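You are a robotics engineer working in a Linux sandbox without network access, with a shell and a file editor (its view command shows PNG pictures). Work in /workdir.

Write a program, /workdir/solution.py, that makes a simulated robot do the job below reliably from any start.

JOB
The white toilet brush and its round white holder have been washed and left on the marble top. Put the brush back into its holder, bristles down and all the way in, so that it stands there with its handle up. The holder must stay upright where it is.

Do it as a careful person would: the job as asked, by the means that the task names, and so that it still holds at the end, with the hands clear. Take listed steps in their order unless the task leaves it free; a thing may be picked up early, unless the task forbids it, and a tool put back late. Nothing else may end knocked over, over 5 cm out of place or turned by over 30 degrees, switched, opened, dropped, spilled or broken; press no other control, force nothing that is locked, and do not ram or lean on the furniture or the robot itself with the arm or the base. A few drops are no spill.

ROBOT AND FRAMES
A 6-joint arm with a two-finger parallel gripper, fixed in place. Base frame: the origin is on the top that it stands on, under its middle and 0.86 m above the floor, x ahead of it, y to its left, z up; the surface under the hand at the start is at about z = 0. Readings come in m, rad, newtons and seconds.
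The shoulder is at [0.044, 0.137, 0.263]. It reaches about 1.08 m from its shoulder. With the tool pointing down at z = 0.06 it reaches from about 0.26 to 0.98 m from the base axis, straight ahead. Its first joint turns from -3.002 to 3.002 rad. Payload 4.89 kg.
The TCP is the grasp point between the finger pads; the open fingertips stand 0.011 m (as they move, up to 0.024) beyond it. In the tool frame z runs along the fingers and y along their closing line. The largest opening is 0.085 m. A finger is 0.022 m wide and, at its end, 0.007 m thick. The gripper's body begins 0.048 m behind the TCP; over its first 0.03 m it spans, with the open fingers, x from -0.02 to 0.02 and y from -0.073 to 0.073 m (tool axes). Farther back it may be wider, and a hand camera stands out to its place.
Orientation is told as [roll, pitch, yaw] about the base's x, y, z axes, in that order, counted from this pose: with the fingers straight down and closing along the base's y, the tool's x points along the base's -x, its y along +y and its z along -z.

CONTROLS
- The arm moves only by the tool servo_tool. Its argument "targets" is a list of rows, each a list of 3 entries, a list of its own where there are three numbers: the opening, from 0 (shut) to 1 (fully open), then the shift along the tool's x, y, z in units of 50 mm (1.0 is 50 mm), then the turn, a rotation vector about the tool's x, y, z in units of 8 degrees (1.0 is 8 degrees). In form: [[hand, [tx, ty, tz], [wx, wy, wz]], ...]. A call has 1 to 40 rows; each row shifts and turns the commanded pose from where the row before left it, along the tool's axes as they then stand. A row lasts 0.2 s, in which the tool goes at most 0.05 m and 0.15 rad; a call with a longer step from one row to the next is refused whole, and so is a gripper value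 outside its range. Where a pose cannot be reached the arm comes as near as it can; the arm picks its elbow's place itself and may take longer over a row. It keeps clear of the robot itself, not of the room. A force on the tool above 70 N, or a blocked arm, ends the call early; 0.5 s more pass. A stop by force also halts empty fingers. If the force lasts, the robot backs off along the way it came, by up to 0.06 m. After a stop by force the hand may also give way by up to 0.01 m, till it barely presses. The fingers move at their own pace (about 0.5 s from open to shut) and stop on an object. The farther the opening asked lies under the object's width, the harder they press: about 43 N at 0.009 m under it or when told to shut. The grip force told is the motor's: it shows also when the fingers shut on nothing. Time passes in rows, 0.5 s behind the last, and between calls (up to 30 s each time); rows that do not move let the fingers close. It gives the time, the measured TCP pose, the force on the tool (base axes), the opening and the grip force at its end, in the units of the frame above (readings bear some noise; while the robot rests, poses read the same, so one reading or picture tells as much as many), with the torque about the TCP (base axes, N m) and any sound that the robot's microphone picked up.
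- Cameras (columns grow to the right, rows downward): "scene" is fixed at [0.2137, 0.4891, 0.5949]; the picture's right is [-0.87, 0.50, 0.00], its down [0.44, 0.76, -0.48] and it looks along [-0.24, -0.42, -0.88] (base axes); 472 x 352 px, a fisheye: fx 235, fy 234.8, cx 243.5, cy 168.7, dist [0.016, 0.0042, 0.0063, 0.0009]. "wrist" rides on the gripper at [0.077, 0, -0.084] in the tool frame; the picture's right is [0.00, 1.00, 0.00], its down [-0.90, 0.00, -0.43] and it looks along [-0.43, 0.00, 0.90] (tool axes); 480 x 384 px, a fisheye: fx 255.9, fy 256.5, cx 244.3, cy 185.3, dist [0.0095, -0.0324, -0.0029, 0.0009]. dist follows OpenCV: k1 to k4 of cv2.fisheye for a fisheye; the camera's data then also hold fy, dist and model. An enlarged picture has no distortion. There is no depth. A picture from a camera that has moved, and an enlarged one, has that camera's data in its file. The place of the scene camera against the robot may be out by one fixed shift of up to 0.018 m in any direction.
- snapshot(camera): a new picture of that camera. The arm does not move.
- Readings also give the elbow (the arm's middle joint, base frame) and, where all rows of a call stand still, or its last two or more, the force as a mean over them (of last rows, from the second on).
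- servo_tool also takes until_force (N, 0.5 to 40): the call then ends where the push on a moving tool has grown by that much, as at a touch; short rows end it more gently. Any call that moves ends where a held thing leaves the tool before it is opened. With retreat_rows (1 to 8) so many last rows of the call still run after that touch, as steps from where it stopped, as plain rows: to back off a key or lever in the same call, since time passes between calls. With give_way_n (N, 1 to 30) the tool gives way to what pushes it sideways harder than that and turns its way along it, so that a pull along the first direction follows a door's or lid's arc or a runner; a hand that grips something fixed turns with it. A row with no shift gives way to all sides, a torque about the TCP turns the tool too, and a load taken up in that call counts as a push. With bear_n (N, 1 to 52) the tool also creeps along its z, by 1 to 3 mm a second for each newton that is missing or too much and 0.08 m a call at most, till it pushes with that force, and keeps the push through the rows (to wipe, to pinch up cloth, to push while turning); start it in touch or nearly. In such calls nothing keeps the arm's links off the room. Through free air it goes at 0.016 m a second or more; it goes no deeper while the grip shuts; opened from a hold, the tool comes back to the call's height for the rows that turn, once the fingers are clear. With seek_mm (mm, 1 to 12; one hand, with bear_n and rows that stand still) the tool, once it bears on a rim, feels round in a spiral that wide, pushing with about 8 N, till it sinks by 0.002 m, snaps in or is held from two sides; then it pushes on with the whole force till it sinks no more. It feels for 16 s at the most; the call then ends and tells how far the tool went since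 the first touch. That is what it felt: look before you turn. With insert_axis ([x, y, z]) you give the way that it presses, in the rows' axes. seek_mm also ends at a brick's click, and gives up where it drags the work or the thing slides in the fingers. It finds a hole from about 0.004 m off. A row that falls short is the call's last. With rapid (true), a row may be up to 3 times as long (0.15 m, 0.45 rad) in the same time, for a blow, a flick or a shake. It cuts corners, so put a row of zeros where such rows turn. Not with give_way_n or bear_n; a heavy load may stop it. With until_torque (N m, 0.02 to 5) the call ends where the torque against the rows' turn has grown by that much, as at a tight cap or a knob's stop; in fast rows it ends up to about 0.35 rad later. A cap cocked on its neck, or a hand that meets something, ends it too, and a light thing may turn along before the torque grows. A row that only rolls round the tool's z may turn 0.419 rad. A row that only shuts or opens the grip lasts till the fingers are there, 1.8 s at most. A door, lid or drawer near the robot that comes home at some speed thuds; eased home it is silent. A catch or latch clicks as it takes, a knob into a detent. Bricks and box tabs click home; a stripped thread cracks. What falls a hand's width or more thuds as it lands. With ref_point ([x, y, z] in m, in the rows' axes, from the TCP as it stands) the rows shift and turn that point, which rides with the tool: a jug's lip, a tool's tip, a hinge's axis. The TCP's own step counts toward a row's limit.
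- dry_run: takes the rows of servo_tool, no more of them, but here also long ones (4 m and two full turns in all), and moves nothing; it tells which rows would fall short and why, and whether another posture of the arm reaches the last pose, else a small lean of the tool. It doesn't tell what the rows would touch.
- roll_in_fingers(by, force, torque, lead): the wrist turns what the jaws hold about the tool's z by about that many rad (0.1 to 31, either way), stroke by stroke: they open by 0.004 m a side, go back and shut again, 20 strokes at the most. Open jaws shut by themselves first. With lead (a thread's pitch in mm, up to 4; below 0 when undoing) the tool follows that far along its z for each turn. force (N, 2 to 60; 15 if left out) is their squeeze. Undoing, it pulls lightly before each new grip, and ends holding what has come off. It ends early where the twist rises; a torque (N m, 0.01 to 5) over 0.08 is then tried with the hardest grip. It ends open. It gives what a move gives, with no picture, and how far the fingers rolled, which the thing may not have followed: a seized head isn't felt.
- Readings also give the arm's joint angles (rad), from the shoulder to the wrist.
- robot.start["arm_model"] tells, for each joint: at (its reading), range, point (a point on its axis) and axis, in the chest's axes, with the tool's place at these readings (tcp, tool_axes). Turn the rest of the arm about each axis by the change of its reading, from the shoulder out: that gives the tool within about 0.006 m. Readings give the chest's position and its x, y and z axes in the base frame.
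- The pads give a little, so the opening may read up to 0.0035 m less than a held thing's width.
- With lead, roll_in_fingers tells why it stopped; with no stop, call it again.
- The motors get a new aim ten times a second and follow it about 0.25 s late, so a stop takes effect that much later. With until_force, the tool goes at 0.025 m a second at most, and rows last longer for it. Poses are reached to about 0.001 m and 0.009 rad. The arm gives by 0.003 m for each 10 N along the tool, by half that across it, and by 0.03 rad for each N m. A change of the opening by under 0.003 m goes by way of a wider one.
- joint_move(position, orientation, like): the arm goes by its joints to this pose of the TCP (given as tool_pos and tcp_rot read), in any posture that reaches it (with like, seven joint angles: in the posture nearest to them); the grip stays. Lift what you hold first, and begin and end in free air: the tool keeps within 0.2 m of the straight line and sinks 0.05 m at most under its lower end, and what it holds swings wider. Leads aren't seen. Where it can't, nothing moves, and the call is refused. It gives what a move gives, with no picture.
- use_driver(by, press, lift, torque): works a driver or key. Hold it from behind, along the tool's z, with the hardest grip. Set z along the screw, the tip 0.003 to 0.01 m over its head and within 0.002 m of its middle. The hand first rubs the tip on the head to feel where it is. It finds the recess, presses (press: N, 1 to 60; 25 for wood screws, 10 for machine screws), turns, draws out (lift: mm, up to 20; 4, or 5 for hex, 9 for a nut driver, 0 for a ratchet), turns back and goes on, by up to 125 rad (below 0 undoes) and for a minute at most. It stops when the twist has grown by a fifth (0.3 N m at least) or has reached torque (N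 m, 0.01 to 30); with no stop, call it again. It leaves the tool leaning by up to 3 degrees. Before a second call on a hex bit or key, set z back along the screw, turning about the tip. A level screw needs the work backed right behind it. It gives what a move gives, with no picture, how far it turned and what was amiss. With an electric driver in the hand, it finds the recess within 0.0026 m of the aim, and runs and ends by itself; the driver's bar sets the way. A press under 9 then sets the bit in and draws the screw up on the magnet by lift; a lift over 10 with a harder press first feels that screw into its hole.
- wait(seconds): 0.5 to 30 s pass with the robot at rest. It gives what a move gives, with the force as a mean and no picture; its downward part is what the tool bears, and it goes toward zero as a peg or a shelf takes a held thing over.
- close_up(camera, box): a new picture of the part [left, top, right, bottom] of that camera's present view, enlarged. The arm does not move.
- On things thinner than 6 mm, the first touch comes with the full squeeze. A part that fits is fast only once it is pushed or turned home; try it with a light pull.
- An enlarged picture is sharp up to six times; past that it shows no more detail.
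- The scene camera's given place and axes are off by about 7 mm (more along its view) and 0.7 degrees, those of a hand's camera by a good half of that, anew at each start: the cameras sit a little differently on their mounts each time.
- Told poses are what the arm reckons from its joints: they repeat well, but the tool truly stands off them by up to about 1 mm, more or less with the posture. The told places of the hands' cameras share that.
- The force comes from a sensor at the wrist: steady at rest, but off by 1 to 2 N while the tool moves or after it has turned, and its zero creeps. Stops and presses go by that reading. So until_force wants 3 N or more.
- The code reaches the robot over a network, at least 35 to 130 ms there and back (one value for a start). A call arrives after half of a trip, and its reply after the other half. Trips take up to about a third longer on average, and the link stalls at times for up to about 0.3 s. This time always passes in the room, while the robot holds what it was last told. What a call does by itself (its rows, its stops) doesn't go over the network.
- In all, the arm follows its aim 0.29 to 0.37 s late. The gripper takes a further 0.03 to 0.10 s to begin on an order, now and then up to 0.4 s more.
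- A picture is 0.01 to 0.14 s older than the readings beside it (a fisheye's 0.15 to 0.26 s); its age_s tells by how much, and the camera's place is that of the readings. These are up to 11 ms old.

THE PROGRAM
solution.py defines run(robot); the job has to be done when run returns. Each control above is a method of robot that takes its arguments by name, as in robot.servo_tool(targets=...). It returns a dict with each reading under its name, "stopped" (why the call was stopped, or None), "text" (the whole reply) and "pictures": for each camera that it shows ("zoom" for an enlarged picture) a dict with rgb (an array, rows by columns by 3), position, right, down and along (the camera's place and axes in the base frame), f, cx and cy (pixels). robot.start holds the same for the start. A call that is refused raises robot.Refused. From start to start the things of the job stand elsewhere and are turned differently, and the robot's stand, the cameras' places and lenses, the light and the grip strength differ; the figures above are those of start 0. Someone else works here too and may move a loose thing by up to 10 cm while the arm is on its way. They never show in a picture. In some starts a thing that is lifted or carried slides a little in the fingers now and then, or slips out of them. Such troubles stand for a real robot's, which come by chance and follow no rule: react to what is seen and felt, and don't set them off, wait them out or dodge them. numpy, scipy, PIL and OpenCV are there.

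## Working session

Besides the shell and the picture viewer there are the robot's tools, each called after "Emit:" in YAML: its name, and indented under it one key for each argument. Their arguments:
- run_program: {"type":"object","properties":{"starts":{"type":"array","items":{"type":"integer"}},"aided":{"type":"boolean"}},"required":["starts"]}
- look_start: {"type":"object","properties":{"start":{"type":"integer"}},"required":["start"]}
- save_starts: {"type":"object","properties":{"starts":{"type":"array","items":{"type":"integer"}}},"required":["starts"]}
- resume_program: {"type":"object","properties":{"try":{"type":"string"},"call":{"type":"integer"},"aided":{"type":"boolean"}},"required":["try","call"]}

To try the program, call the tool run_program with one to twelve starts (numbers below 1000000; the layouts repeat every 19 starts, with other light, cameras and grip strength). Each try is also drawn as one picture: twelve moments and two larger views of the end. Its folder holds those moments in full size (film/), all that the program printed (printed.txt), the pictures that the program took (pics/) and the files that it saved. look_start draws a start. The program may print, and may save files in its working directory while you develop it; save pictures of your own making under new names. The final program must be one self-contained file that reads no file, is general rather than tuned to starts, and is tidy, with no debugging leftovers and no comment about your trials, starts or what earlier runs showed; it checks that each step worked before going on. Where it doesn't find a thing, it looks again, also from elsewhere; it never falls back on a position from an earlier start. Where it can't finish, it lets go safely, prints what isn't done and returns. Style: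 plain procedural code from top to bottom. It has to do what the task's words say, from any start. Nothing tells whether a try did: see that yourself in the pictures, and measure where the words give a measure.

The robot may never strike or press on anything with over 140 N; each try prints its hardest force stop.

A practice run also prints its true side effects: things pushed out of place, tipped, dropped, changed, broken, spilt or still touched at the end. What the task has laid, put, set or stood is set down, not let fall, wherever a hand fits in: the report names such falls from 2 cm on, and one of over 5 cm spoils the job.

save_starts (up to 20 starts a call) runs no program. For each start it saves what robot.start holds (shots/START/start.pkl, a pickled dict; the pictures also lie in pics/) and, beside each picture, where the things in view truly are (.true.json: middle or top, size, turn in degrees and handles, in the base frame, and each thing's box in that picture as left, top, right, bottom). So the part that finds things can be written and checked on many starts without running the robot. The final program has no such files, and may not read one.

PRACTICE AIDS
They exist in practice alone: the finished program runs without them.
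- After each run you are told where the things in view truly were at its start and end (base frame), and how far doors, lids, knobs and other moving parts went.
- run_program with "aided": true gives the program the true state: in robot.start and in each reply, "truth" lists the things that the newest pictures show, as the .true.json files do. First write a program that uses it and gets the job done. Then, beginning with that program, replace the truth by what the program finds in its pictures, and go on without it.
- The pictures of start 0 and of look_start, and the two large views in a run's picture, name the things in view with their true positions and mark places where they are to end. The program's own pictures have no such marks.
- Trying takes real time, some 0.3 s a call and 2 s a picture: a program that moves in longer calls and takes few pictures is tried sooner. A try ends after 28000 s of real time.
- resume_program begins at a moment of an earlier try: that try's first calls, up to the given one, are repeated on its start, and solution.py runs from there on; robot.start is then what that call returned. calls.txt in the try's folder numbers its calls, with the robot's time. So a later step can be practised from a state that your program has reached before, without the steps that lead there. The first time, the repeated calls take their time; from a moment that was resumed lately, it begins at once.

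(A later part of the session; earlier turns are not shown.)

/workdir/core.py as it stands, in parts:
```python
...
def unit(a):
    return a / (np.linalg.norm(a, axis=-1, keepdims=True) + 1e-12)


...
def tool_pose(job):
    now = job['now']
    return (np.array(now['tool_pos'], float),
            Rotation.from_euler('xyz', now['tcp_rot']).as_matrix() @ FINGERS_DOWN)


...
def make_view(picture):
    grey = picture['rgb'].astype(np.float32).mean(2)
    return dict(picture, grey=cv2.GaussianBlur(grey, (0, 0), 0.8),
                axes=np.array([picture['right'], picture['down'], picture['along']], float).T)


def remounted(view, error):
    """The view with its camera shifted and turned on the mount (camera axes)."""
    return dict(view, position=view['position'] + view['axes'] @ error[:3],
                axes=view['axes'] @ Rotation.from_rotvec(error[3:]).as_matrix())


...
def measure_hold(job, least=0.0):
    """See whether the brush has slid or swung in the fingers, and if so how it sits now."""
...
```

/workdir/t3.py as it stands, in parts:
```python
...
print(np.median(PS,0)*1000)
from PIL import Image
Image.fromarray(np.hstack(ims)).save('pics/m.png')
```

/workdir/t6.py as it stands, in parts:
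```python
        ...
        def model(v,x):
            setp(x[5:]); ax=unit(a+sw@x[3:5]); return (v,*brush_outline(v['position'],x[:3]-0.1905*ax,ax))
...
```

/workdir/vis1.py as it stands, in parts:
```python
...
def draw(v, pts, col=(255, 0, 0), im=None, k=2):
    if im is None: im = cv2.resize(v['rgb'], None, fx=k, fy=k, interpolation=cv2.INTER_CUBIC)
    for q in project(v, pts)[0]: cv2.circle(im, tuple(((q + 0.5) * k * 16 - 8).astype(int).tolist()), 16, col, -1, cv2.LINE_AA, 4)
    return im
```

View /workdir/pics/m.png

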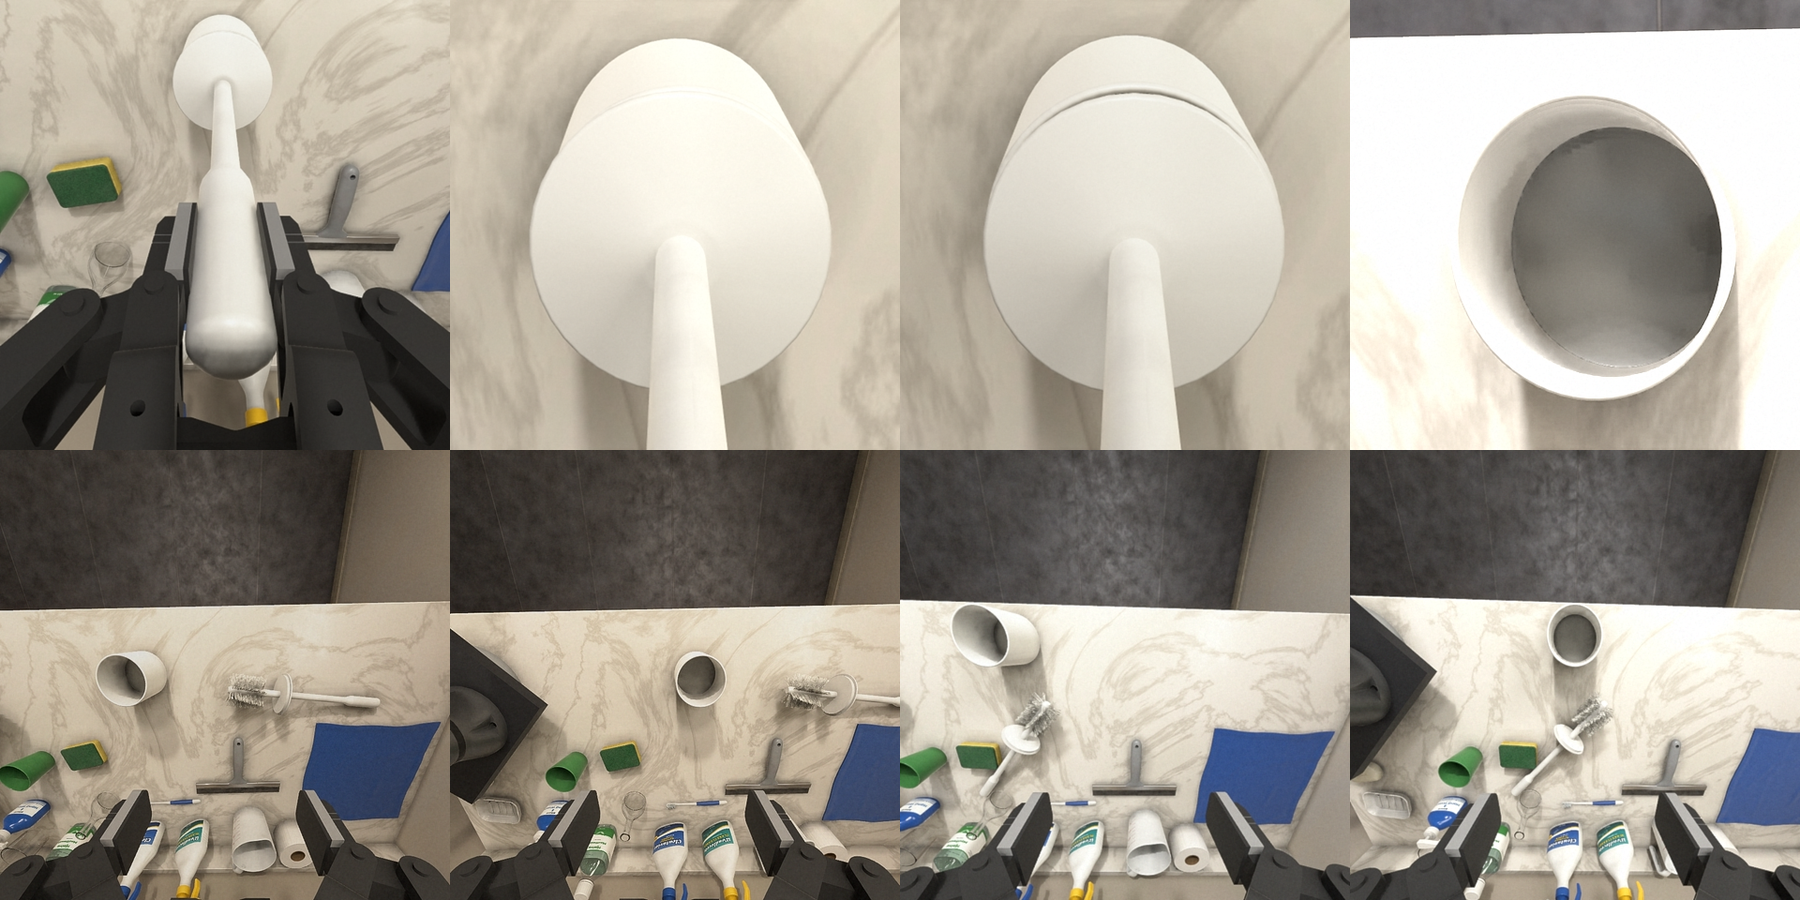

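```bash
cd /workdir && cat > t8.py <<'E'
import core,sys,time
from core import *
import pickle,glob,re,ast
np.set_printoptions(suppress=True,linewidth=200,precision=1)
D=[]
for d in sorted(glob.glob('runs/018_*')+glob.glob('runs/020_*')+glob.glob('runs/016_*')):
    L=pickle.load(open(d+'/log.pkl','rb')); ls=open(d+'/out.txt').read().split('\n'); n=0
    for i,l in enumerate(ls):
        A=lambda: [np.array(ast.literal_eval(x)) for x in re.findall(r'\[[^\]]*\]',l)]
        if 'grasp True' in l: hold=A()[1],unit(A()[2]); n=0
        if 'measure_hold' in l and 'fit' in ls[i-2] and n<7:
            k=int(ls[i-2].split()[-1]); n+=1
            D.append((d[5:],k,[L[j] for j in (k-1,k)],hold))
E=[];t=time.time()
for d,k,es,hold in D:
    it=iter(es); core.look=lambda job,p:(lambda e:remounted(make_view(e['pic']),e['mount']))(next(it))
    job=dict(now=es[0]['now'],hand=0,hold=hold)
    ok=measure_hold(job); p,R=tool_pose(job); tr=np.array(es[1]['truth']['brush'][0]); h=np.array(es[1]['truth']['brush holder'][0])
    e=(p+R@(job['hold'][0]+0.1905*job['hold'][1])-tr)*1000; inh=np.linalg.norm((tr-h)[:2])<0.02
    E.append(np.r_[e,inh])
    if not ok or abs(e[2])>2.8: print(d,k,ok,inh,e)
E=np.array(E)
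for f in (0,1): m=E[:,3]==f; print(f,m.sum(),E[m,2].mean().round(2),E[m,:3].std(0).round(2).tolist())
print((time.time()-t)/len(D))
E
python t8.py
```

```text
016_start1 32 True True [-0.4 -0.7  5. ]
016_start12 31 True False [-0.9  0.1 -3.7]
016_start12 35 True False [-1.  -0.6 -3.5]
016_start12 39 True False [-0.3 -0.1 -3.6]
016_start12 41 True True [ 0.7 -0.3 -3.5]
016_start17 32 True True [-2.   3.7  4. ]
018_start25 43 True True [-2.   1.2  3. ]
020_start12 29 True False [-2.4  0.1 -6.9]
020_start12 80 True True [-1.6 -0.  -3.8]
020_start12 82 True True [-1.4 -0.  -3.7]
020_start6 20 True False [ 0.3  0.3 -4.3]
0 157 -0.57 [1.09, 0.68, 1.24]
1 66 -0.58 [1.23, 0.83, 1.64]
0.5516804943170248
```

```bash
cd /workdir && python - <<'E'
s=open('t8.py').read()
s=s.replace("hold))\nE=[]","hold))\n            if 'True' in l: hold=A()[1],unit(A()[2])\nif len(sys.argv)>1: D=[x for x in D if '%s:%d'%x[:2] in sys.argv[1:]]\nfrom vis1 import draw\nIM=[]; f0=core.fit\ndef f1(views,model,guess,*a):\n    x,sh=f0(views,model,guess,*a)\n    if len(sys.argv)>1:\n        print((x-guess)*1000,sh*100)\n        for v in views: IM.append(draw(v,model(v,x)[1],im=draw(v,model(v,guess)[1],(0,0,255))))\n    return x,sh\ncore.fit=f1\nE=[]")
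s+="if IM:\n    from PIL import Image\n    Image.fromarray(np.hstack([i[:,280:680] if j%2==0 else i[:,120:840] for j,i in enumerate(IM)])).save('pics/m.png')\n"
open('t8.py','w').write(s)
E
python t8.py; python t8.py 020_start5:65 020_start12:29
```

```text
016_start12 31 True False [-1.   0.1 -3.7]
016_start17 32 True True [-1.4  3.2  3.2]
016_start4 30 True False [ 0.7 -0.5 -3.7]
018_start25 43 True True [-2.   1.2  3.1]
020_start12 29 True False [-2.4  0.1 -6.9]
020_start12 31 True False [-0.7 -0.9 -5.9]
020_start12 84 True True [-2.6 -0.1  2.8]
020_start5 67 True True [-1.4  0.7  8.3]
020_start5 69 True True [-1.9  0.8  8.3]
020_start5 71 True True [-1.8  1.1  8.4]
020_start6 20 True False [ 0.3  0.3 -4.3]
0 157 -0.6 [1.14, 0.7, 1.28]
1 66 0.05 [1.32, 0.79, 2.27]
0.6521232534417123
[-0.8 -2.6 -1.9 -1.7  0. ] [59.5 31.5]
020_start12 29 True False [-2.4  0.1 -6.9]
[ 0.2 -0.8  2.3  0.4 -0. ] [75.  49.8]
0 1 -6.87 [0.0, 0.0, 0.0]
1 1 -0.93 [0.0, 0.0, 0.0]
0.6651488542556763
```

View /workdir/pics/m.png

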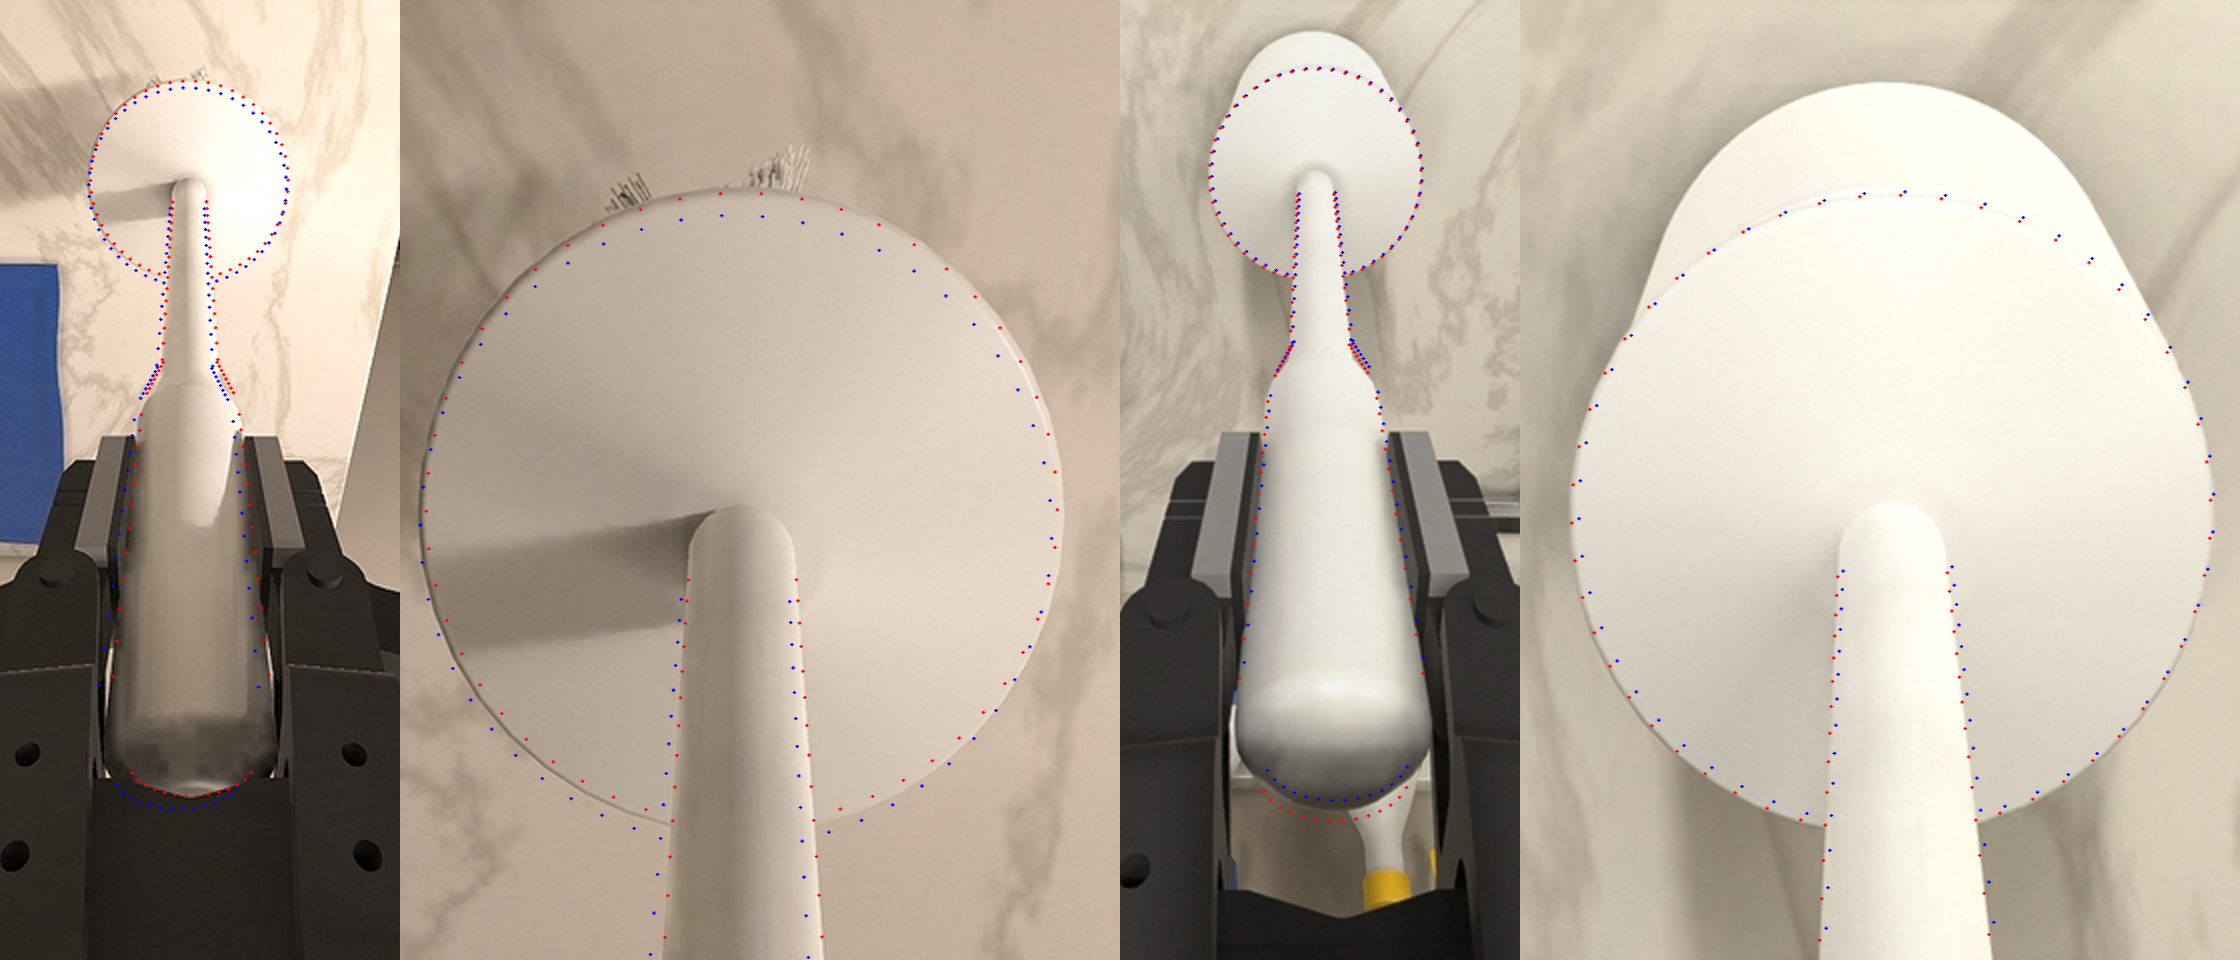

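```bash
cd /workdir && cat core.py
```

```text
"""Put the toilet brush back into its holder.

Both things are found by laying their outlines over the wrist camera's pictures.
A brush pose is (foot, axis): the middle of its bristle end and the unit vector
from there up the handle. The holder's place is the middle of its base.
"""
import cv2
import numpy as np
from scipy import ndimage
from scipy.spatial.transform import Rotation

UP = np.array([0.0, 0.0, 1.0])
FINGERS_DOWN = np.diag([-1.0, 1.0, -1.0])

# Rounded rings, as (radius, height, radius of the rounding), in metres.
RIM = (0.045, 0.134, 0.0011)
LID = (0.0446, 0.1276, 0.0017)
HANDLE_END = (0.0073, 0.3799, 0.0015)
# Shaft, shoulder and grip, as (low end, its radius, high end, its radius, points).
HANDLE = ((0.145, 0.0075, 0.2835, 0.0075, 16),
          (0.2835, 0.0075, 0.3017, 0.0116, 8),
          (0.3017, 0.0116, 0.372, 0.0118, 12))

GRIP_AT = 0.342       # where the fingers take the handle, from the foot
SEAT = 0.0075         # height of the foot when the lid rests on the rim
CARRY = 0.04          # height of the foot on the way over the top
OVER_RIM = 0.16       # height of the foot on the way over the rim
BESIDE = 0.115        # distance from the holder at which the brush is raised
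HOVER = 0.1           # distance from which the fingers go down to the handle
TRAVEL = 0.46         # height at which the empty hand clears the brush


# ---------------------------------------------------------------- geometry

def unit(a):
    return a / (np.linalg.norm(a, axis=-1, keepdims=True) + 1e-12)


def dot(a, b):
    return (a * b).sum(-1, keepdims=True)


def level(heading):
    return np.stack([np.cos(heading), np.sin(heading), np.zeros_like(heading)], -1)


def ground(p):
    return p * [1, 1, 0]


def wrap(angle):
    return (angle + np.pi) % (2 * np.pi) - np.pi


def tilt(axis):
    return np.arccos(np.clip(axis[2], -1, 1))


def turn_onto(a, b):
    """The shortest rotation that takes direction a to direction b."""
    return Rotation.from_rotvec(unit(np.cross(a, b)) * np.arccos(np.clip(a @ b, -1, 1))).as_matrix()


def aim(heading, lean):
    """Tool axes with the fingers down, their tips leaning towards the heading."""
    return Rotation.from_euler('yz', [-lean, heading]).as_matrix() @ FINGERS_DOWN


def lid_of(brush):
    return brush[0] + LID[1] * brush[1]


def circle(middle, radius):
    return middle + radius * level(np.arange(12) * np.pi / 6)


def patch(middle, half, step):
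    """A level square grid of points."""
    x, y = np.meshgrid(*[np.arange(-half, half + 1e-6, step)] * 2)
    return middle + np.column_stack([x.ravel(), y.ravel(), np.zeros(x.size)])


# ---------------------------------------------------------------- the arm

def tool_pose(job):
    now = job['now']
    return (np.array(now['tool_pos'], float),
            Rotation.from_euler('xyz', now['tcp_rot']).as_matrix() @ FINGERS_DOWN)


def bearing(job, p):
    """The heading from the arm's first joint to a point."""
    d = p - job['robot'].start['arm_model']['point'][0]
    return np.arctan2(d[1], d[0])


def rows_through(job, poses, step, turn):
    """Servo rows along straight lines through the given tool poses."""
    p0, R0 = tool_pose(job)
    rows = []
    for p, R in poses:
        w = Rotation.from_matrix(R0.T @ R).as_rotvec()
        n = int(np.ceil(max(np.linalg.norm(p - p0) / step, np.linalg.norm(w) / turn, 1)))
        for i in range(n):
            axes = R0 @ Rotation.from_rotvec(w * i / n).as_matrix()
            rows.append([job['hand'], ((p - p0) @ axes / n / 0.05).tolist(),
                         (w / n / np.radians(8)).tolist()])
        p0, R0 = p, R
    return rows


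def reachable(job, poses):
    try:
        reply = job['robot'].dry_run(targets=rows_through(job, poses, 0.15, 0.7))
    except job['robot'].Refused:
        return False
    return 'every row is in reach' in reply['text']


def move(job, p, R, step=0.04, turn=0.13, **options):
    """Go straight to a tool pose and come to rest; tell whether it was reached."""
    rows = rows_through(job, [(p, R)], step, turn) + [[job['hand'], [0, 0, 0], [0, 0, 0]]] * 2
    for i in range(0, len(rows), 40):
        job['now'] = job['robot'].servo_tool(targets=rows[i:i + 40], **options)
        if job['now']['stopped']:
            job['now'] = job['robot'].wait(seconds=0.5)
            return False
    return np.linalg.norm(tool_pose(job)[0] - p) < 0.006


def visit(job, p, R):
    return reachable(job, [(p, R)]) and move(job, p, R)


def set_hand(job, opening):
    job['hand'] = opening
    job['now'] = job['robot'].servo_tool(targets=[[opening, [0, 0, 0], [0, 0, 0]]] * 2)


def holding(job):
    return job['hand'] == 0 and job['now']['grip_width'] > 0.008


# ---------------------------------------------------------------- pictures

def make_view(picture):
    grey = picture['rgb'].astype(np.float32).mean(2)
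    return dict(picture, grey=cv2.GaussianBlur(grey, (0, 0), 0.8),
                axes=np.array([picture['right'], picture['down'], picture['along']], float).T)


def remounted(view, error):
    """The view with its camera shifted and turned on the mount (camera axes)."""
    return dict(view, position=view['position'] + view['axes'] @ error[:3],
                axes=view['axes'] @ Rotation.from_rotvec(error[3:]).as_matrix())


def project(view, points):
    """Pixels of the points, and which of them are in the picture."""
    x, y, z = np.moveaxis((points - view['position']) @ view['axes'], -1, 0)
    if view.get('model') == 'fisheye':
        r = np.hypot(x, y) + 1e-9
        angle = np.arctan2(r, z)
        scale = angle * np.polyval([*view['dist'][::-1], 1], angle ** 2) / r
        ahead = angle < 0.98
    else:
        scale = 1 / np.maximum(z, 1e-3)
        ahead = z > 0.01
    u = view['cx'] + view['f'] * scale * x
    v = view['cy'] + view.get('fy', view['f']) * scale * y
    rows, columns = view['grey'].shape
    return np.stack([u, v], -1), ahead & (u > 2) & (u < columns - 3) & (v > 2) & (v < rows - 3)


def sample(image, pixels):
    return ndimage.map_coordinates(image, [pixels[..., 1], pixels[..., 0]], order=1, mode='nearest')


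def look(job, points):
    """An enlarged wrist picture that takes in the given points."""
    p, R = tool_pose(job)
    pixels = project(job['lens'], (points - p) @ R)[0]
    size = np.array(job['lens']['grey'].shape[::-1])
    low = np.clip(pixels.min(0), 0, size - 40)
    high = np.clip(pixels.max(0), low + 40, size)
    reply = job['robot'].close_up(camera='wrist', box=[int(k) for k in (*low, *high)])
    return remounted(make_view(reply['pictures']['zoom']), job['mount'])


def behind_hand(view, points):
    """Which points the open gripper hides from the wrist camera."""
    p, R = view['tool']
    eye = (view['position'] - p) @ R
    ray = (points - p) @ R - eye
    hidden = np.zeros(points.shape[:-1], bool)
    for x in (0.014, -0.014):
        k = (x - eye[0]) / np.minimum(ray[..., 0], -1e-6)
        y, z = np.abs(eye[1] + k * ray[..., 1]), eye[2] + k * ray[..., 2]
        hidden |= (k < 1) & ((z < -0.04) | ((z < 0.018) & (y > 0.038)))
    return hidden


# ---------------------------------------------------------------- outlines
# An outline is (points, outward normals) as seen from an eye. Places may come in batches.

def rim_outline(eye, base, every=1):
    radius, height, rounding = RIM
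    out = level(np.arange(0, 60, every) * np.pi / 30)
    ring = base[..., None, :] + height * UP + radius * out
    normals = unit(np.cross(np.cross(UP, out), eye - ring))
    return (np.concatenate([ring + rounding * normals, ring - rounding * normals], -2),
            np.concatenate([normals, -normals], -2))


def brush_outline(eye, foot, axis, every=1):
    foot, axis = foot[..., None, :], axis[..., None, :]
    high = dot(eye - foot, axis)
    near = unit(eye - foot - high * axis)
    far = dot(eye - foot, near)
    side = np.cross(axis, near)
    points, normals = [], []
    for z0, r0, z1, r1, n in HANDLE:
        k = (np.arange(0, n, every)[:, None] + 0.5) / n
        z, r, slope = z0 + k * (z1 - z0), r0 + k * (r1 - r0), (r1 - r0) / (z1 - z0)
        c = np.clip((r + slope * (high - z)) / (far + 1e-9), -0.95, 0.95)
        for sign in (1, -1):
            out = c * near + sign * np.sqrt(1 - c * c) * side
            points.append(foot + z * axis + r * out)
            normals.append(unit(out - slope * axis))
    for (radius, z, rounding), arc in ((LID, np.linspace(-2.8, 2.8, 48)),
                                       (HANDLE_END, np.pi + np.linspace(-1.3, 1.3, 14))):
        out = np.cos(arc[::every, None]) * near + np.sin(arc[::every, None]) * side
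        ring = foot + z * axis + radius * out
        normal = unit(np.cross(np.cross(axis, out), eye - ring))
        normal *= np.sign(dot(normal, out))
        points.append(ring + rounding * normal)
        normals.append(normal)
    return np.concatenate(points, -2), np.concatenate(normals, -2)


def agreement(view, points, normals, blur=1.5):
    """How well the picture's edges run along each outline: 1 at best, 0 by chance."""
    soft = cv2.GaussianBlur(view['grey'], (0, 0), blur)
    slope = np.dstack(np.gradient(soft)[::-1])
    slope /= np.linalg.norm(slope, axis=2, keepdims=True) + 1.0 / blur
    pixels, seen = project(view, points)
    across = unit(project(view, points + 0.001 * normals)[0] - pixels)
    u, v = np.moveaxis(np.rint(pixels * seen[..., None]).astype(int), -1, 0)
    found = slope[v, u]
    score = np.abs(dot(found, across)) - np.abs(dot(found, across[..., ::-1] * [1, -1]))
    return (score[..., 0] * seen).mean(-1)


def peaks(places, score):
    """The two best places that are well apart and score better than chance."""
    best = score.argmax()
    second = (score * (np.linalg.norm(places - places[best], axis=1) > 0.04)).argmax()
    return [places[k] for k in (best, second) if score[k] > 0.22]


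def trace(view, points, normals, reach, bright):
    """The strongest edge across each outline point: pixel, metres per pixel, weight."""
    pixels, seen = project(view, points)
    across = (project(view, points + 0.001 * normals)[0] - pixels) / 0.001
    steps = np.arange(-reach, reach + 1e-6, 0.0001)
    line = pixels[:, None] + steps[:, None] * across[:, None]
    one = unit(across)[:, None]
    fall = sample(view['grey'], line - one) - sample(view['grey'], line + one)
    fall = fall if bright else np.maximum(fall, -0.4 * fall)
    k, strength = fall.argmax(1), fall.max(1)
    good = seen & (k > 0) & (k < len(steps) - 1) & (strength > 3)
    return line[np.arange(len(k)), k], across / (dot(across, across) + 1e-9), good * np.minimum(strength / 10, 1)


def fit(views, model, guess, spread, bright):
    """Fit model(view, x) -> (view, points, normals); give x and each view's matched share."""
    x = guess
    prior = 1 / np.square(spread)
    for reach in (0.006, 0.004, 0.003, 0.0015, 0.001):
        edges, scales, weight = map(np.concatenate, zip(*[trace(*model(v, x), reach, bright) for v in views]))

        def misses(x):
            pixels = np.concatenate([project(*model(v, x)[:2])[0] for v in views])
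            return ((pixels - edges) * scales).sum(1)

        miss = misses(x)
        J = np.array([(misses(x + 1e-5 * d) - miss) / 1e-5 for d in np.eye(len(x))]).T
        for _ in range(5):
            k = weight / (1 + (miss / max(reach / 4, 0.0003)) ** 2) ** 2 / 0.0007 ** 2
            x = x - np.linalg.solve(J.T * k @ J + np.diag(prior), J.T * k @ miss + prior * (x - guess))
            miss = misses(x)
    return x, (weight * (np.abs(miss) < 0.0006)).reshape(len(views), -1).mean(1)


# ---------------------------------------------------------------- finding things

def front_edge(views):
    """The line where the bright top meets the dark floor: (origin, inward, along) or None."""
    inward = level(np.radians(np.arange(0, 360, 2.0)))[:, None, None]
    gaps = np.arange(0.0, 0.45, 0.01)
    runs = np.arange(-1.0, 1.0, 0.025)
    line = -gaps[:, None, None] * inward + runs[:, None] * np.cross(UP, inward)
    votes = False
    for view in views:
        sides = []
        for offset in (0.015, -0.015, -0.06):
            points = line + offset * inward
            pixels, seen = project(view, points)
            sides.append(np.where(seen & ~behind_hand(view, points), sample(view['grey'], pixels), np.nan))
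        votes = votes | (sides[0] > 1.6 * np.fmax(sides[1], sides[2]) + 20)
    total = ndimage.uniform_filter(votes.sum(2).astype(float), 3, mode=('wrap', 'nearest'))
    i, j = np.unravel_index(total.argmax(), total.shape)
    if votes[i, j].sum() < 20:
        return None
    normal = inward[i, 0, 0]
    return -gaps[j] * normal, normal, np.cross(UP, normal) * np.sign(votes[i, j] @ runs)


def find_top(job):
    """Look for the top's front edge, so that the hand can keep away from wall and shelf."""
    p, R = tool_pose(job)
    move(job, ground(p) + 0.42 * UP, R, until_force=8)
    views = []
    for heading in (None, 0.0, -0.8, 0.8, -1.6):
        if heading is None or visit(job, ground(p) + [-0.11, 0, 0.44], aim(heading, -0.45)):
            picture = job['robot'].snapshot(camera='wrist')['pictures']['wrist']
            views.append(dict(make_view(picture), tool=tool_pose(job)))
            edge = front_edge(views) if heading is not None else None
            if edge:
                return edge
    return None


def survey(job, spot, runs):
    """Look down on one stretch of the top after another until spot finds its thing there."""
    origin, inward, along = job['top']
    for turn in (0.0, -0.6, 0.8):
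        heading = np.arctan2(inward[1], inward[0]) + turn
        for run in runs:
            station = origin + 0.17 * inward + np.clip(run + 0.1 * turn, 0.46, 0.74) * along + TRAVEL * UP
            if any(visit(job, station, aim(heading, lean)) for lean in (0.0, 0.2)):
                found = spot(job, origin + 0.2 * inward + run * along, 0.18)
                if found:
                    return found
    return None


def is_hollow(view, bases):
    """Whether a rim at each place would be pale and ring a darker, colourless inside."""
    rim, inside = (project(view, circle(bases[:, None] + RIM[1] * UP, r))[0] for r in (RIM[0], 0.03))
    pale = np.median(sample(view['grey'], rim), 1)
    dark = np.percentile(sample(view['grey'], inside), 20, axis=1)
    colour = np.median(sample(cv2.cvtColor(view['rgb'], cv2.COLOR_RGB2HSV)[..., 1], inside), 1)
    return (dark < 0.85 * pale) & (pale > 0.75 * np.median(view['grey'])) & (colour < 110)


def rim_model(view, base):
    return (view, *rim_outline(view['position'], base))


def spot_holder(job, middle, half=0.12):
    """The empty holder within a square of the top, as (base, enlarged view), or None."""
    view = look(job, patch(ground(middle) + RIM[1] * UP, half + 0.05, 0.02))
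    places = patch(ground(middle), half, 0.003)
    score = agreement(view, *rim_outline(view['position'], places, 3), blur=1.0) * is_hollow(view, places)
    for base in peaks(places, score):
        view = look(job, circle(base + RIM[1] * UP, 0.065))
        base, share = fit([view], rim_model, base, [0.02, 0.02, 0.005], True)
        if share[0] > 0.45 and abs(base[2]) < 0.025:
            return base, view
    return None


def brush_bounds(foot, axis):
    return np.vstack([circle(foot + LID[1] * axis, 0.07), circle(foot + (HANDLE_END[1] + 0.005) * axis, 0.02)])


def fit_brush(job, foot, axis, whole=None):
    """The exact pose of a brush that is about at the given one, or None."""
    lid, grip = foot + LID[1] * axis, foot + GRIP_AT * axis
    views = [whole or look(job, brush_bounds(foot, axis)), look(job, circle(lid, 0.065))]
    side = unit(np.cross(axis, views[0]['position'] - grip))

    def pose(x):
        direction = unit(grip + x[3] * side + x[4] * np.cross(side, axis) - x[:3])
        return x[:3] - LID[1] * direction, direction

    # The fingers hide the grip's edges, but they also keep it at its distance from the camera.
    x, share = fit(views, lambda v, x: (v, *brush_outline(v['position'], *pose(x))), np.r_[lid, 0, 0],
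                   [0.01, 0.01, 0.005, 0.01, 0.0003 if holding(job) else 0.01], False)
    return pose(x) if share[0] > 0.4 else None


def spot_brush(job, middle, half=0.12):
    """The pose of a brush that stands within a square of the top, or None."""
    view = look(job, patch(ground(middle) + LID[1] * UP, half + 0.05, 0.02))
    places = patch(ground(middle) + 0.003 * UP, half, 0.003)
    for foot in peaks(places, agreement(view, *brush_outline(view['position'], places, UP, 2))):
        brush = fit_leaning(job, foot, UP)
        if brush:
            return brush
    return None


def fit_leaning(job, foot, axis):
    """Like fit_brush, where the handle may lean some degrees more or less."""
    view = look(job, np.vstack([brush_bounds(foot, axis), circle(foot + HANDLE_END[1] * axis, 0.035)]))
    axes = unit(patch(axis, 0.12, 0.008))
    feet = foot + LID[1] * (axis - axes)
    k = agreement(view, *brush_outline(view['position'], feet, axes), blur=2.5).argmax()
    return fit_brush(job, feet[k], axes[k], view)


def brush_near(job, foot, axis):
    """Measure the brush where it was last seen, or else look for it round that place."""
    return fit_leaning(job, foot, axis) or spot_brush(job, foot)


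def measure_hold(job, least=0.0):
    """See whether the brush has slid or swung in the fingers, and if so how it sits now."""
    if not holding(job):
        return False
    p, R = tool_pose(job)
    foot, axis = job['hold']
    view = look(job, brush_bounds(p + R @ foot, R @ axis))
    slide, *swing = np.mgrid[-0.009:0.06:0.003, -0.12:0.13:0.015, -0.24:0.25:0.015].reshape(3, -1, 1)
    swung = Rotation.from_matrix(R) * Rotation.from_euler('xy', np.hstack(swing))
    feet, axes = p + swung.apply(foot - slide * axis), swung.apply(axis)
    k = agreement(view, *brush_outline(view['position'], feet, axes, 2), blur=2.0).argmax()
    brush = fit_brush(job, feet[k], axes[k], view)
    if brush and np.linalg.norm(lid_of(brush) - p - R @ lid_of(job['hold'])) > least:
        job['hold'] = (brush[0] - p) @ R, brush[1] @ R
    return brush is not None


def calibrate(job, base):
    """Work out how the wrist camera sits on its mount from several views of the rim."""
    heading = bearing(job, base)
    views = []
    for out, back, height, turn, lean in ((0.1, 0.0, 0.45, 0.0, 0.0), (0.12, 0.06, 0.52, -1.57, 0.4),
                                          (0.15, 0.0, 0.45, -2.9, 0.25), (0.12, 0.0, 0.44, -1.57, 0.0)):
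        p = ground(base) + out * level(heading) - back * level(heading + turn) + height * UP
        found = visit(job, p, aim(heading + turn, lean)) and spot_holder(job, base)
        if found:
            views.append(dict(found[1], base=found[0]))
    if len(views) < 3:
        return None
    # To first order each view's error is linear in the mount's shift and turn.
    A = np.vstack([np.hstack([-v['axes'], -np.cross(v['axes'].T, v['base'] + RIM[1] * UP - v['position']).T,
                              np.eye(3)[:, :2]]) for v in views]) / 0.0007
    b = np.concatenate([v['base'] for v in views]) / 0.0007
    x = np.linalg.solve(A.T @ A + np.diag(1 / np.square([0.004] * 3 + [0.007] * 3 + [10, 10])), A.T @ b)
    if np.abs(A @ x - b).max() > 4:
        return None
    job['mount'] = job['mount'] + x[:6]
    return np.r_[x[6:], 0]


def find_holder(job):
    for _ in range(3):
        found = survey(job, spot_holder, (0.48, 0.72, 0.3, 0.9))
        base = calibrate(job, found[0]) if found else None
        if base is not None:
            return base
    return None


def find_brush(job):
    return survey(job, spot_brush, (0.72, 0.48, 0.9, 0.3))


# ---------------------------------------------------------------- handling the brush

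def upright_pose(hold, foot, heading):
    """The tool pose in which the held brush hangs straight down with its foot at a point."""
    R = turn_onto(aim(heading, 0) @ hold[1], UP) @ aim(heading, 0)
    return foot - R @ hold[0], R


def held_foot(job):
    p, R = tool_pose(job)
    return p + R @ job['hold'][0]


def short_of_holder(job, foot, distance):
    """The point on the top at most that far from the holder, on the line from the foot."""
    away = ground(foot - job['holder'])
    return ground(job['holder']) + unit(away) * np.clip(np.linalg.norm(away), BESIDE, distance)


def in_holder(job, foot):
    return np.linalg.norm(ground(foot - job['holder'])) < 0.025


def is_home(job, brush):
    return in_holder(job, brush[0]) and tilt(brush[1]) < 0.026 and abs(brush[0][2] - SEAT) < 0.004


def grasp_poses(brush, heading, lean):
    """The tool poses over and on the handle."""
    foot, axis = brush
    R = turn_onto(UP, axis) @ aim(heading, lean)
    p = foot + GRIP_AT * axis
    return [(p - HOVER * R[:, 2], R), (p, R)]


def plan(job, brush):
    """The straightest grasp that is in reach all the way: (heading, lean, heading at the holder)."""
    foot, holder = brush[0], ground(job['holder'])
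    nearer = holder - 0.02 * level(bearing(job, holder))
    stops = [nearer + (OVER_RIM + 0.02) * UP, nearer + 0.1 * UP, nearer]
    if not in_holder(job, foot):
        beside = short_of_holder(job, foot, BESIDE)
        stops = [short_of_holder(job, foot, 0.25) + CARRY * UP, beside + CARRY * UP,
                 beside + (OVER_RIM + 0.02) * UP] + stops
    for lean in (0.05, 0.15, 0.25, 0.4):
        for turn in (-1.6, -2.1):
            there = bearing(job, holder) + turn
            for heading in (bearing(job, foot) + turn, bearing(job, foot)):
                over, (p, R) = grasp_poses(brush, heading, lean)
                hold = (foot - p) @ R, brush[1] @ R
                if reachable(job, [over, (p, R)] + [upright_pose(hold, q, there) for q in stops]):
                    return heading, lean, there
    return None


def grasp(job, brush):
    """Take the standing brush by the top of its handle."""
    for _ in range(4):
        way = plan(job, brush)
        if not way:
            return False
        heading, lean, job['heading'] = way
        move(job, *grasp_poses(brush, heading, lean)[0])
        before, brush = brush, brush_near(job, *brush)
        if not brush:
            return False
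        if np.linalg.norm(brush[0] - before[0]) > 0.012:
            continue
        over, on = grasp_poses(brush, heading, lean)
        move(job, *over)
        there = move(job, *on, until_force=5) and fit_brush(job, *brush)
        if there and np.linalg.norm(there[0] + GRIP_AT * there[1] - on[0]) < 0.006:
            set_hand(job, 0)
            p, R = tool_pose(job)
            axis = there[1] if tilt(there[1]) > 0.035 else UP
            job['hold'] = (there[0] + LID[1] * (there[1] - axis) - p) @ R, axis @ R
            return holding(job)
        move(job, *over)
    return False


def held_well(job):
    """Whether the brush is still in the fingers with enough handle above them."""
    return measure_hold(job) and np.linalg.norm(job['hold'][0]) < GRIP_AT + 0.015


def carry_to(job, foot, **options):
    pose = upright_pose(job['hold'], foot, job['heading'])
    return move(job, *pose, step=0.012, turn=0.1, **options) and holding(job)


def shift_to(job, foot, step=0.02, **options):
    """Like carry_to, but without turning the hand, which places the lid more exactly."""
    R = tool_pose(job)[1]
    return move(job, foot + LID[1] * UP - R @ lid_of(job['hold']), R, step=step, **options) and holding(job)


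def see_holder(job):
    found = spot_holder(job, job['holder'])
    if found:
        job['holder'] = found[0]
    return found is not None


def bring_over_holder(job):
    """Carry the brush low to the holder, measure both side by side and lift it over the rim."""
    if in_holder(job, held_foot(job)):
        return carry_to(job, ground(job['holder']) + 0.03 * UP)
    p, R = tool_pose(job)
    if not (move(job, p + CARRY * UP, R, step=0.01) and held_well(job)):
        return False
    for distance in (0.25, BESIDE, BESIDE):
        goal = short_of_holder(job, held_foot(job), distance) + CARRY * UP
        if np.linalg.norm(goal - held_foot(job)) > 0.008 or distance > BESIDE:
            if not (carry_to(job, goal) and held_well(job) and see_holder(job)):
                return False
    return (shift_to(job, ground(held_foot(job)) + OVER_RIM * UP) and measure_hold(job)
            and shift_to(job, ground(job['holder']) + OVER_RIM * UP))


def lower_into_holder(job):
    """Lower the brush till it touches; while the lid catches on the rim, try again a little aside."""
    middle = ground(job['holder'])
    shift_to(job, middle + 0.03 * UP, until_force=4)
    for place in (middle, *circle(middle, 0.0009)[::2], middle):
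        if not measure_hold(job, 0.004) or held_foot(job)[2] > 0.06:
            return False
        if held_foot(job)[2] < SEAT + 0.003:
            break
        for _ in range(2):
            shift_to(job, place + 0.019 * UP, until_force=4)
        _say('ALIGN', _fmt(tool_pose(job)[0] + tool_pose(job)[1] @ (job['hold'][0] + LID[1] * job['hold'][1]) - middle))
        shift_to(job, place, step=0.002, until_force=3)
        _say('TOUCH', _fmt(tool_pose(job)[0] + tool_pose(job)[1] @ (job['hold'][0] + LID[1] * job['hold'][1]) - middle - LID[1] * UP))
    return True


def let_go(job):
    """Open the hand and draw it back up to where it clears everything."""
    set_hand(job, 1)
    p, R = tool_pose(job)
    move(job, p - max(TRAVEL - 0.02 - p[2], 0) * R[:, 2] / -R[2, 2], R, step=0.02)


def set_down(job):
    """Stand a brush that is still held on the top, clear of the holder."""
    foot = held_foot(job)
    R = tool_pose(job)[1]
    job['heading'] = np.arctan2(-R[0, 1], R[1, 1])
    if np.linalg.norm(ground(foot - job['holder'])) < BESIDE - 0.01:
        carry_to(job, ground(foot) + OVER_RIM * UP)
        carry_to(job, ground(job['holder']) + 0.15 * job['top'][2] + OVER_RIM * UP)
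    if holding(job):
        carry_to(job, ground(held_foot(job)) - 0.01 * UP, until_force=3)


def step_back(job):
    """Take the hand well away from the holder, with the camera on it."""
    for turn in (-2.0, -2.6, -1.4):
        heading = bearing(job, job['holder']) + turn
        if visit(job, ground(job['holder']) - 0.12 * level(heading) + TRAVEL * UP, aim(heading, 0.35)):
            return


# ---------------------------------------------------------------- the job

def run(robot):
    job = {'robot': robot, 'now': robot.start, 'hand': 1, 'mount': np.zeros(6)}
    p, R = tool_pose(job)
    lens = make_view(robot.start['pictures']['wrist'])
    job['lens'] = dict(lens, position=(lens['position'] - p) @ R, axes=R.T @ lens['axes'])

    job['top'] = find_top(job)
    if job['top'] is None:
        print('Not done: the front edge of the marble top was not found; nothing was moved.')
        return
    job['holder'] = find_holder(job)
    if job['holder'] is None:
        print('Not done: the holder was not found; nothing was moved.')
        return

    brush = None
    for _ in range(15):
        brush = brush or find_brush(job)
        if not brush:
            print('Not done: the brush was not found, so it is not in its holder.')
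            return
        lowered = grasp(job, brush) and bring_over_holder(job) and lower_into_holder(job)
        if holding(job) and not lowered:
            set_down(job)
        let_go(job)
        brush = None
        if lowered:
            step_back(job)
            brush = brush_near(job, ground(job['holder']) + SEAT * UP, UP)
            if brush and is_home(job, brush):
                print('Done: the brush stands in its holder.')
                return
    print('Not done: the brush is not all the way in its holder.')
```

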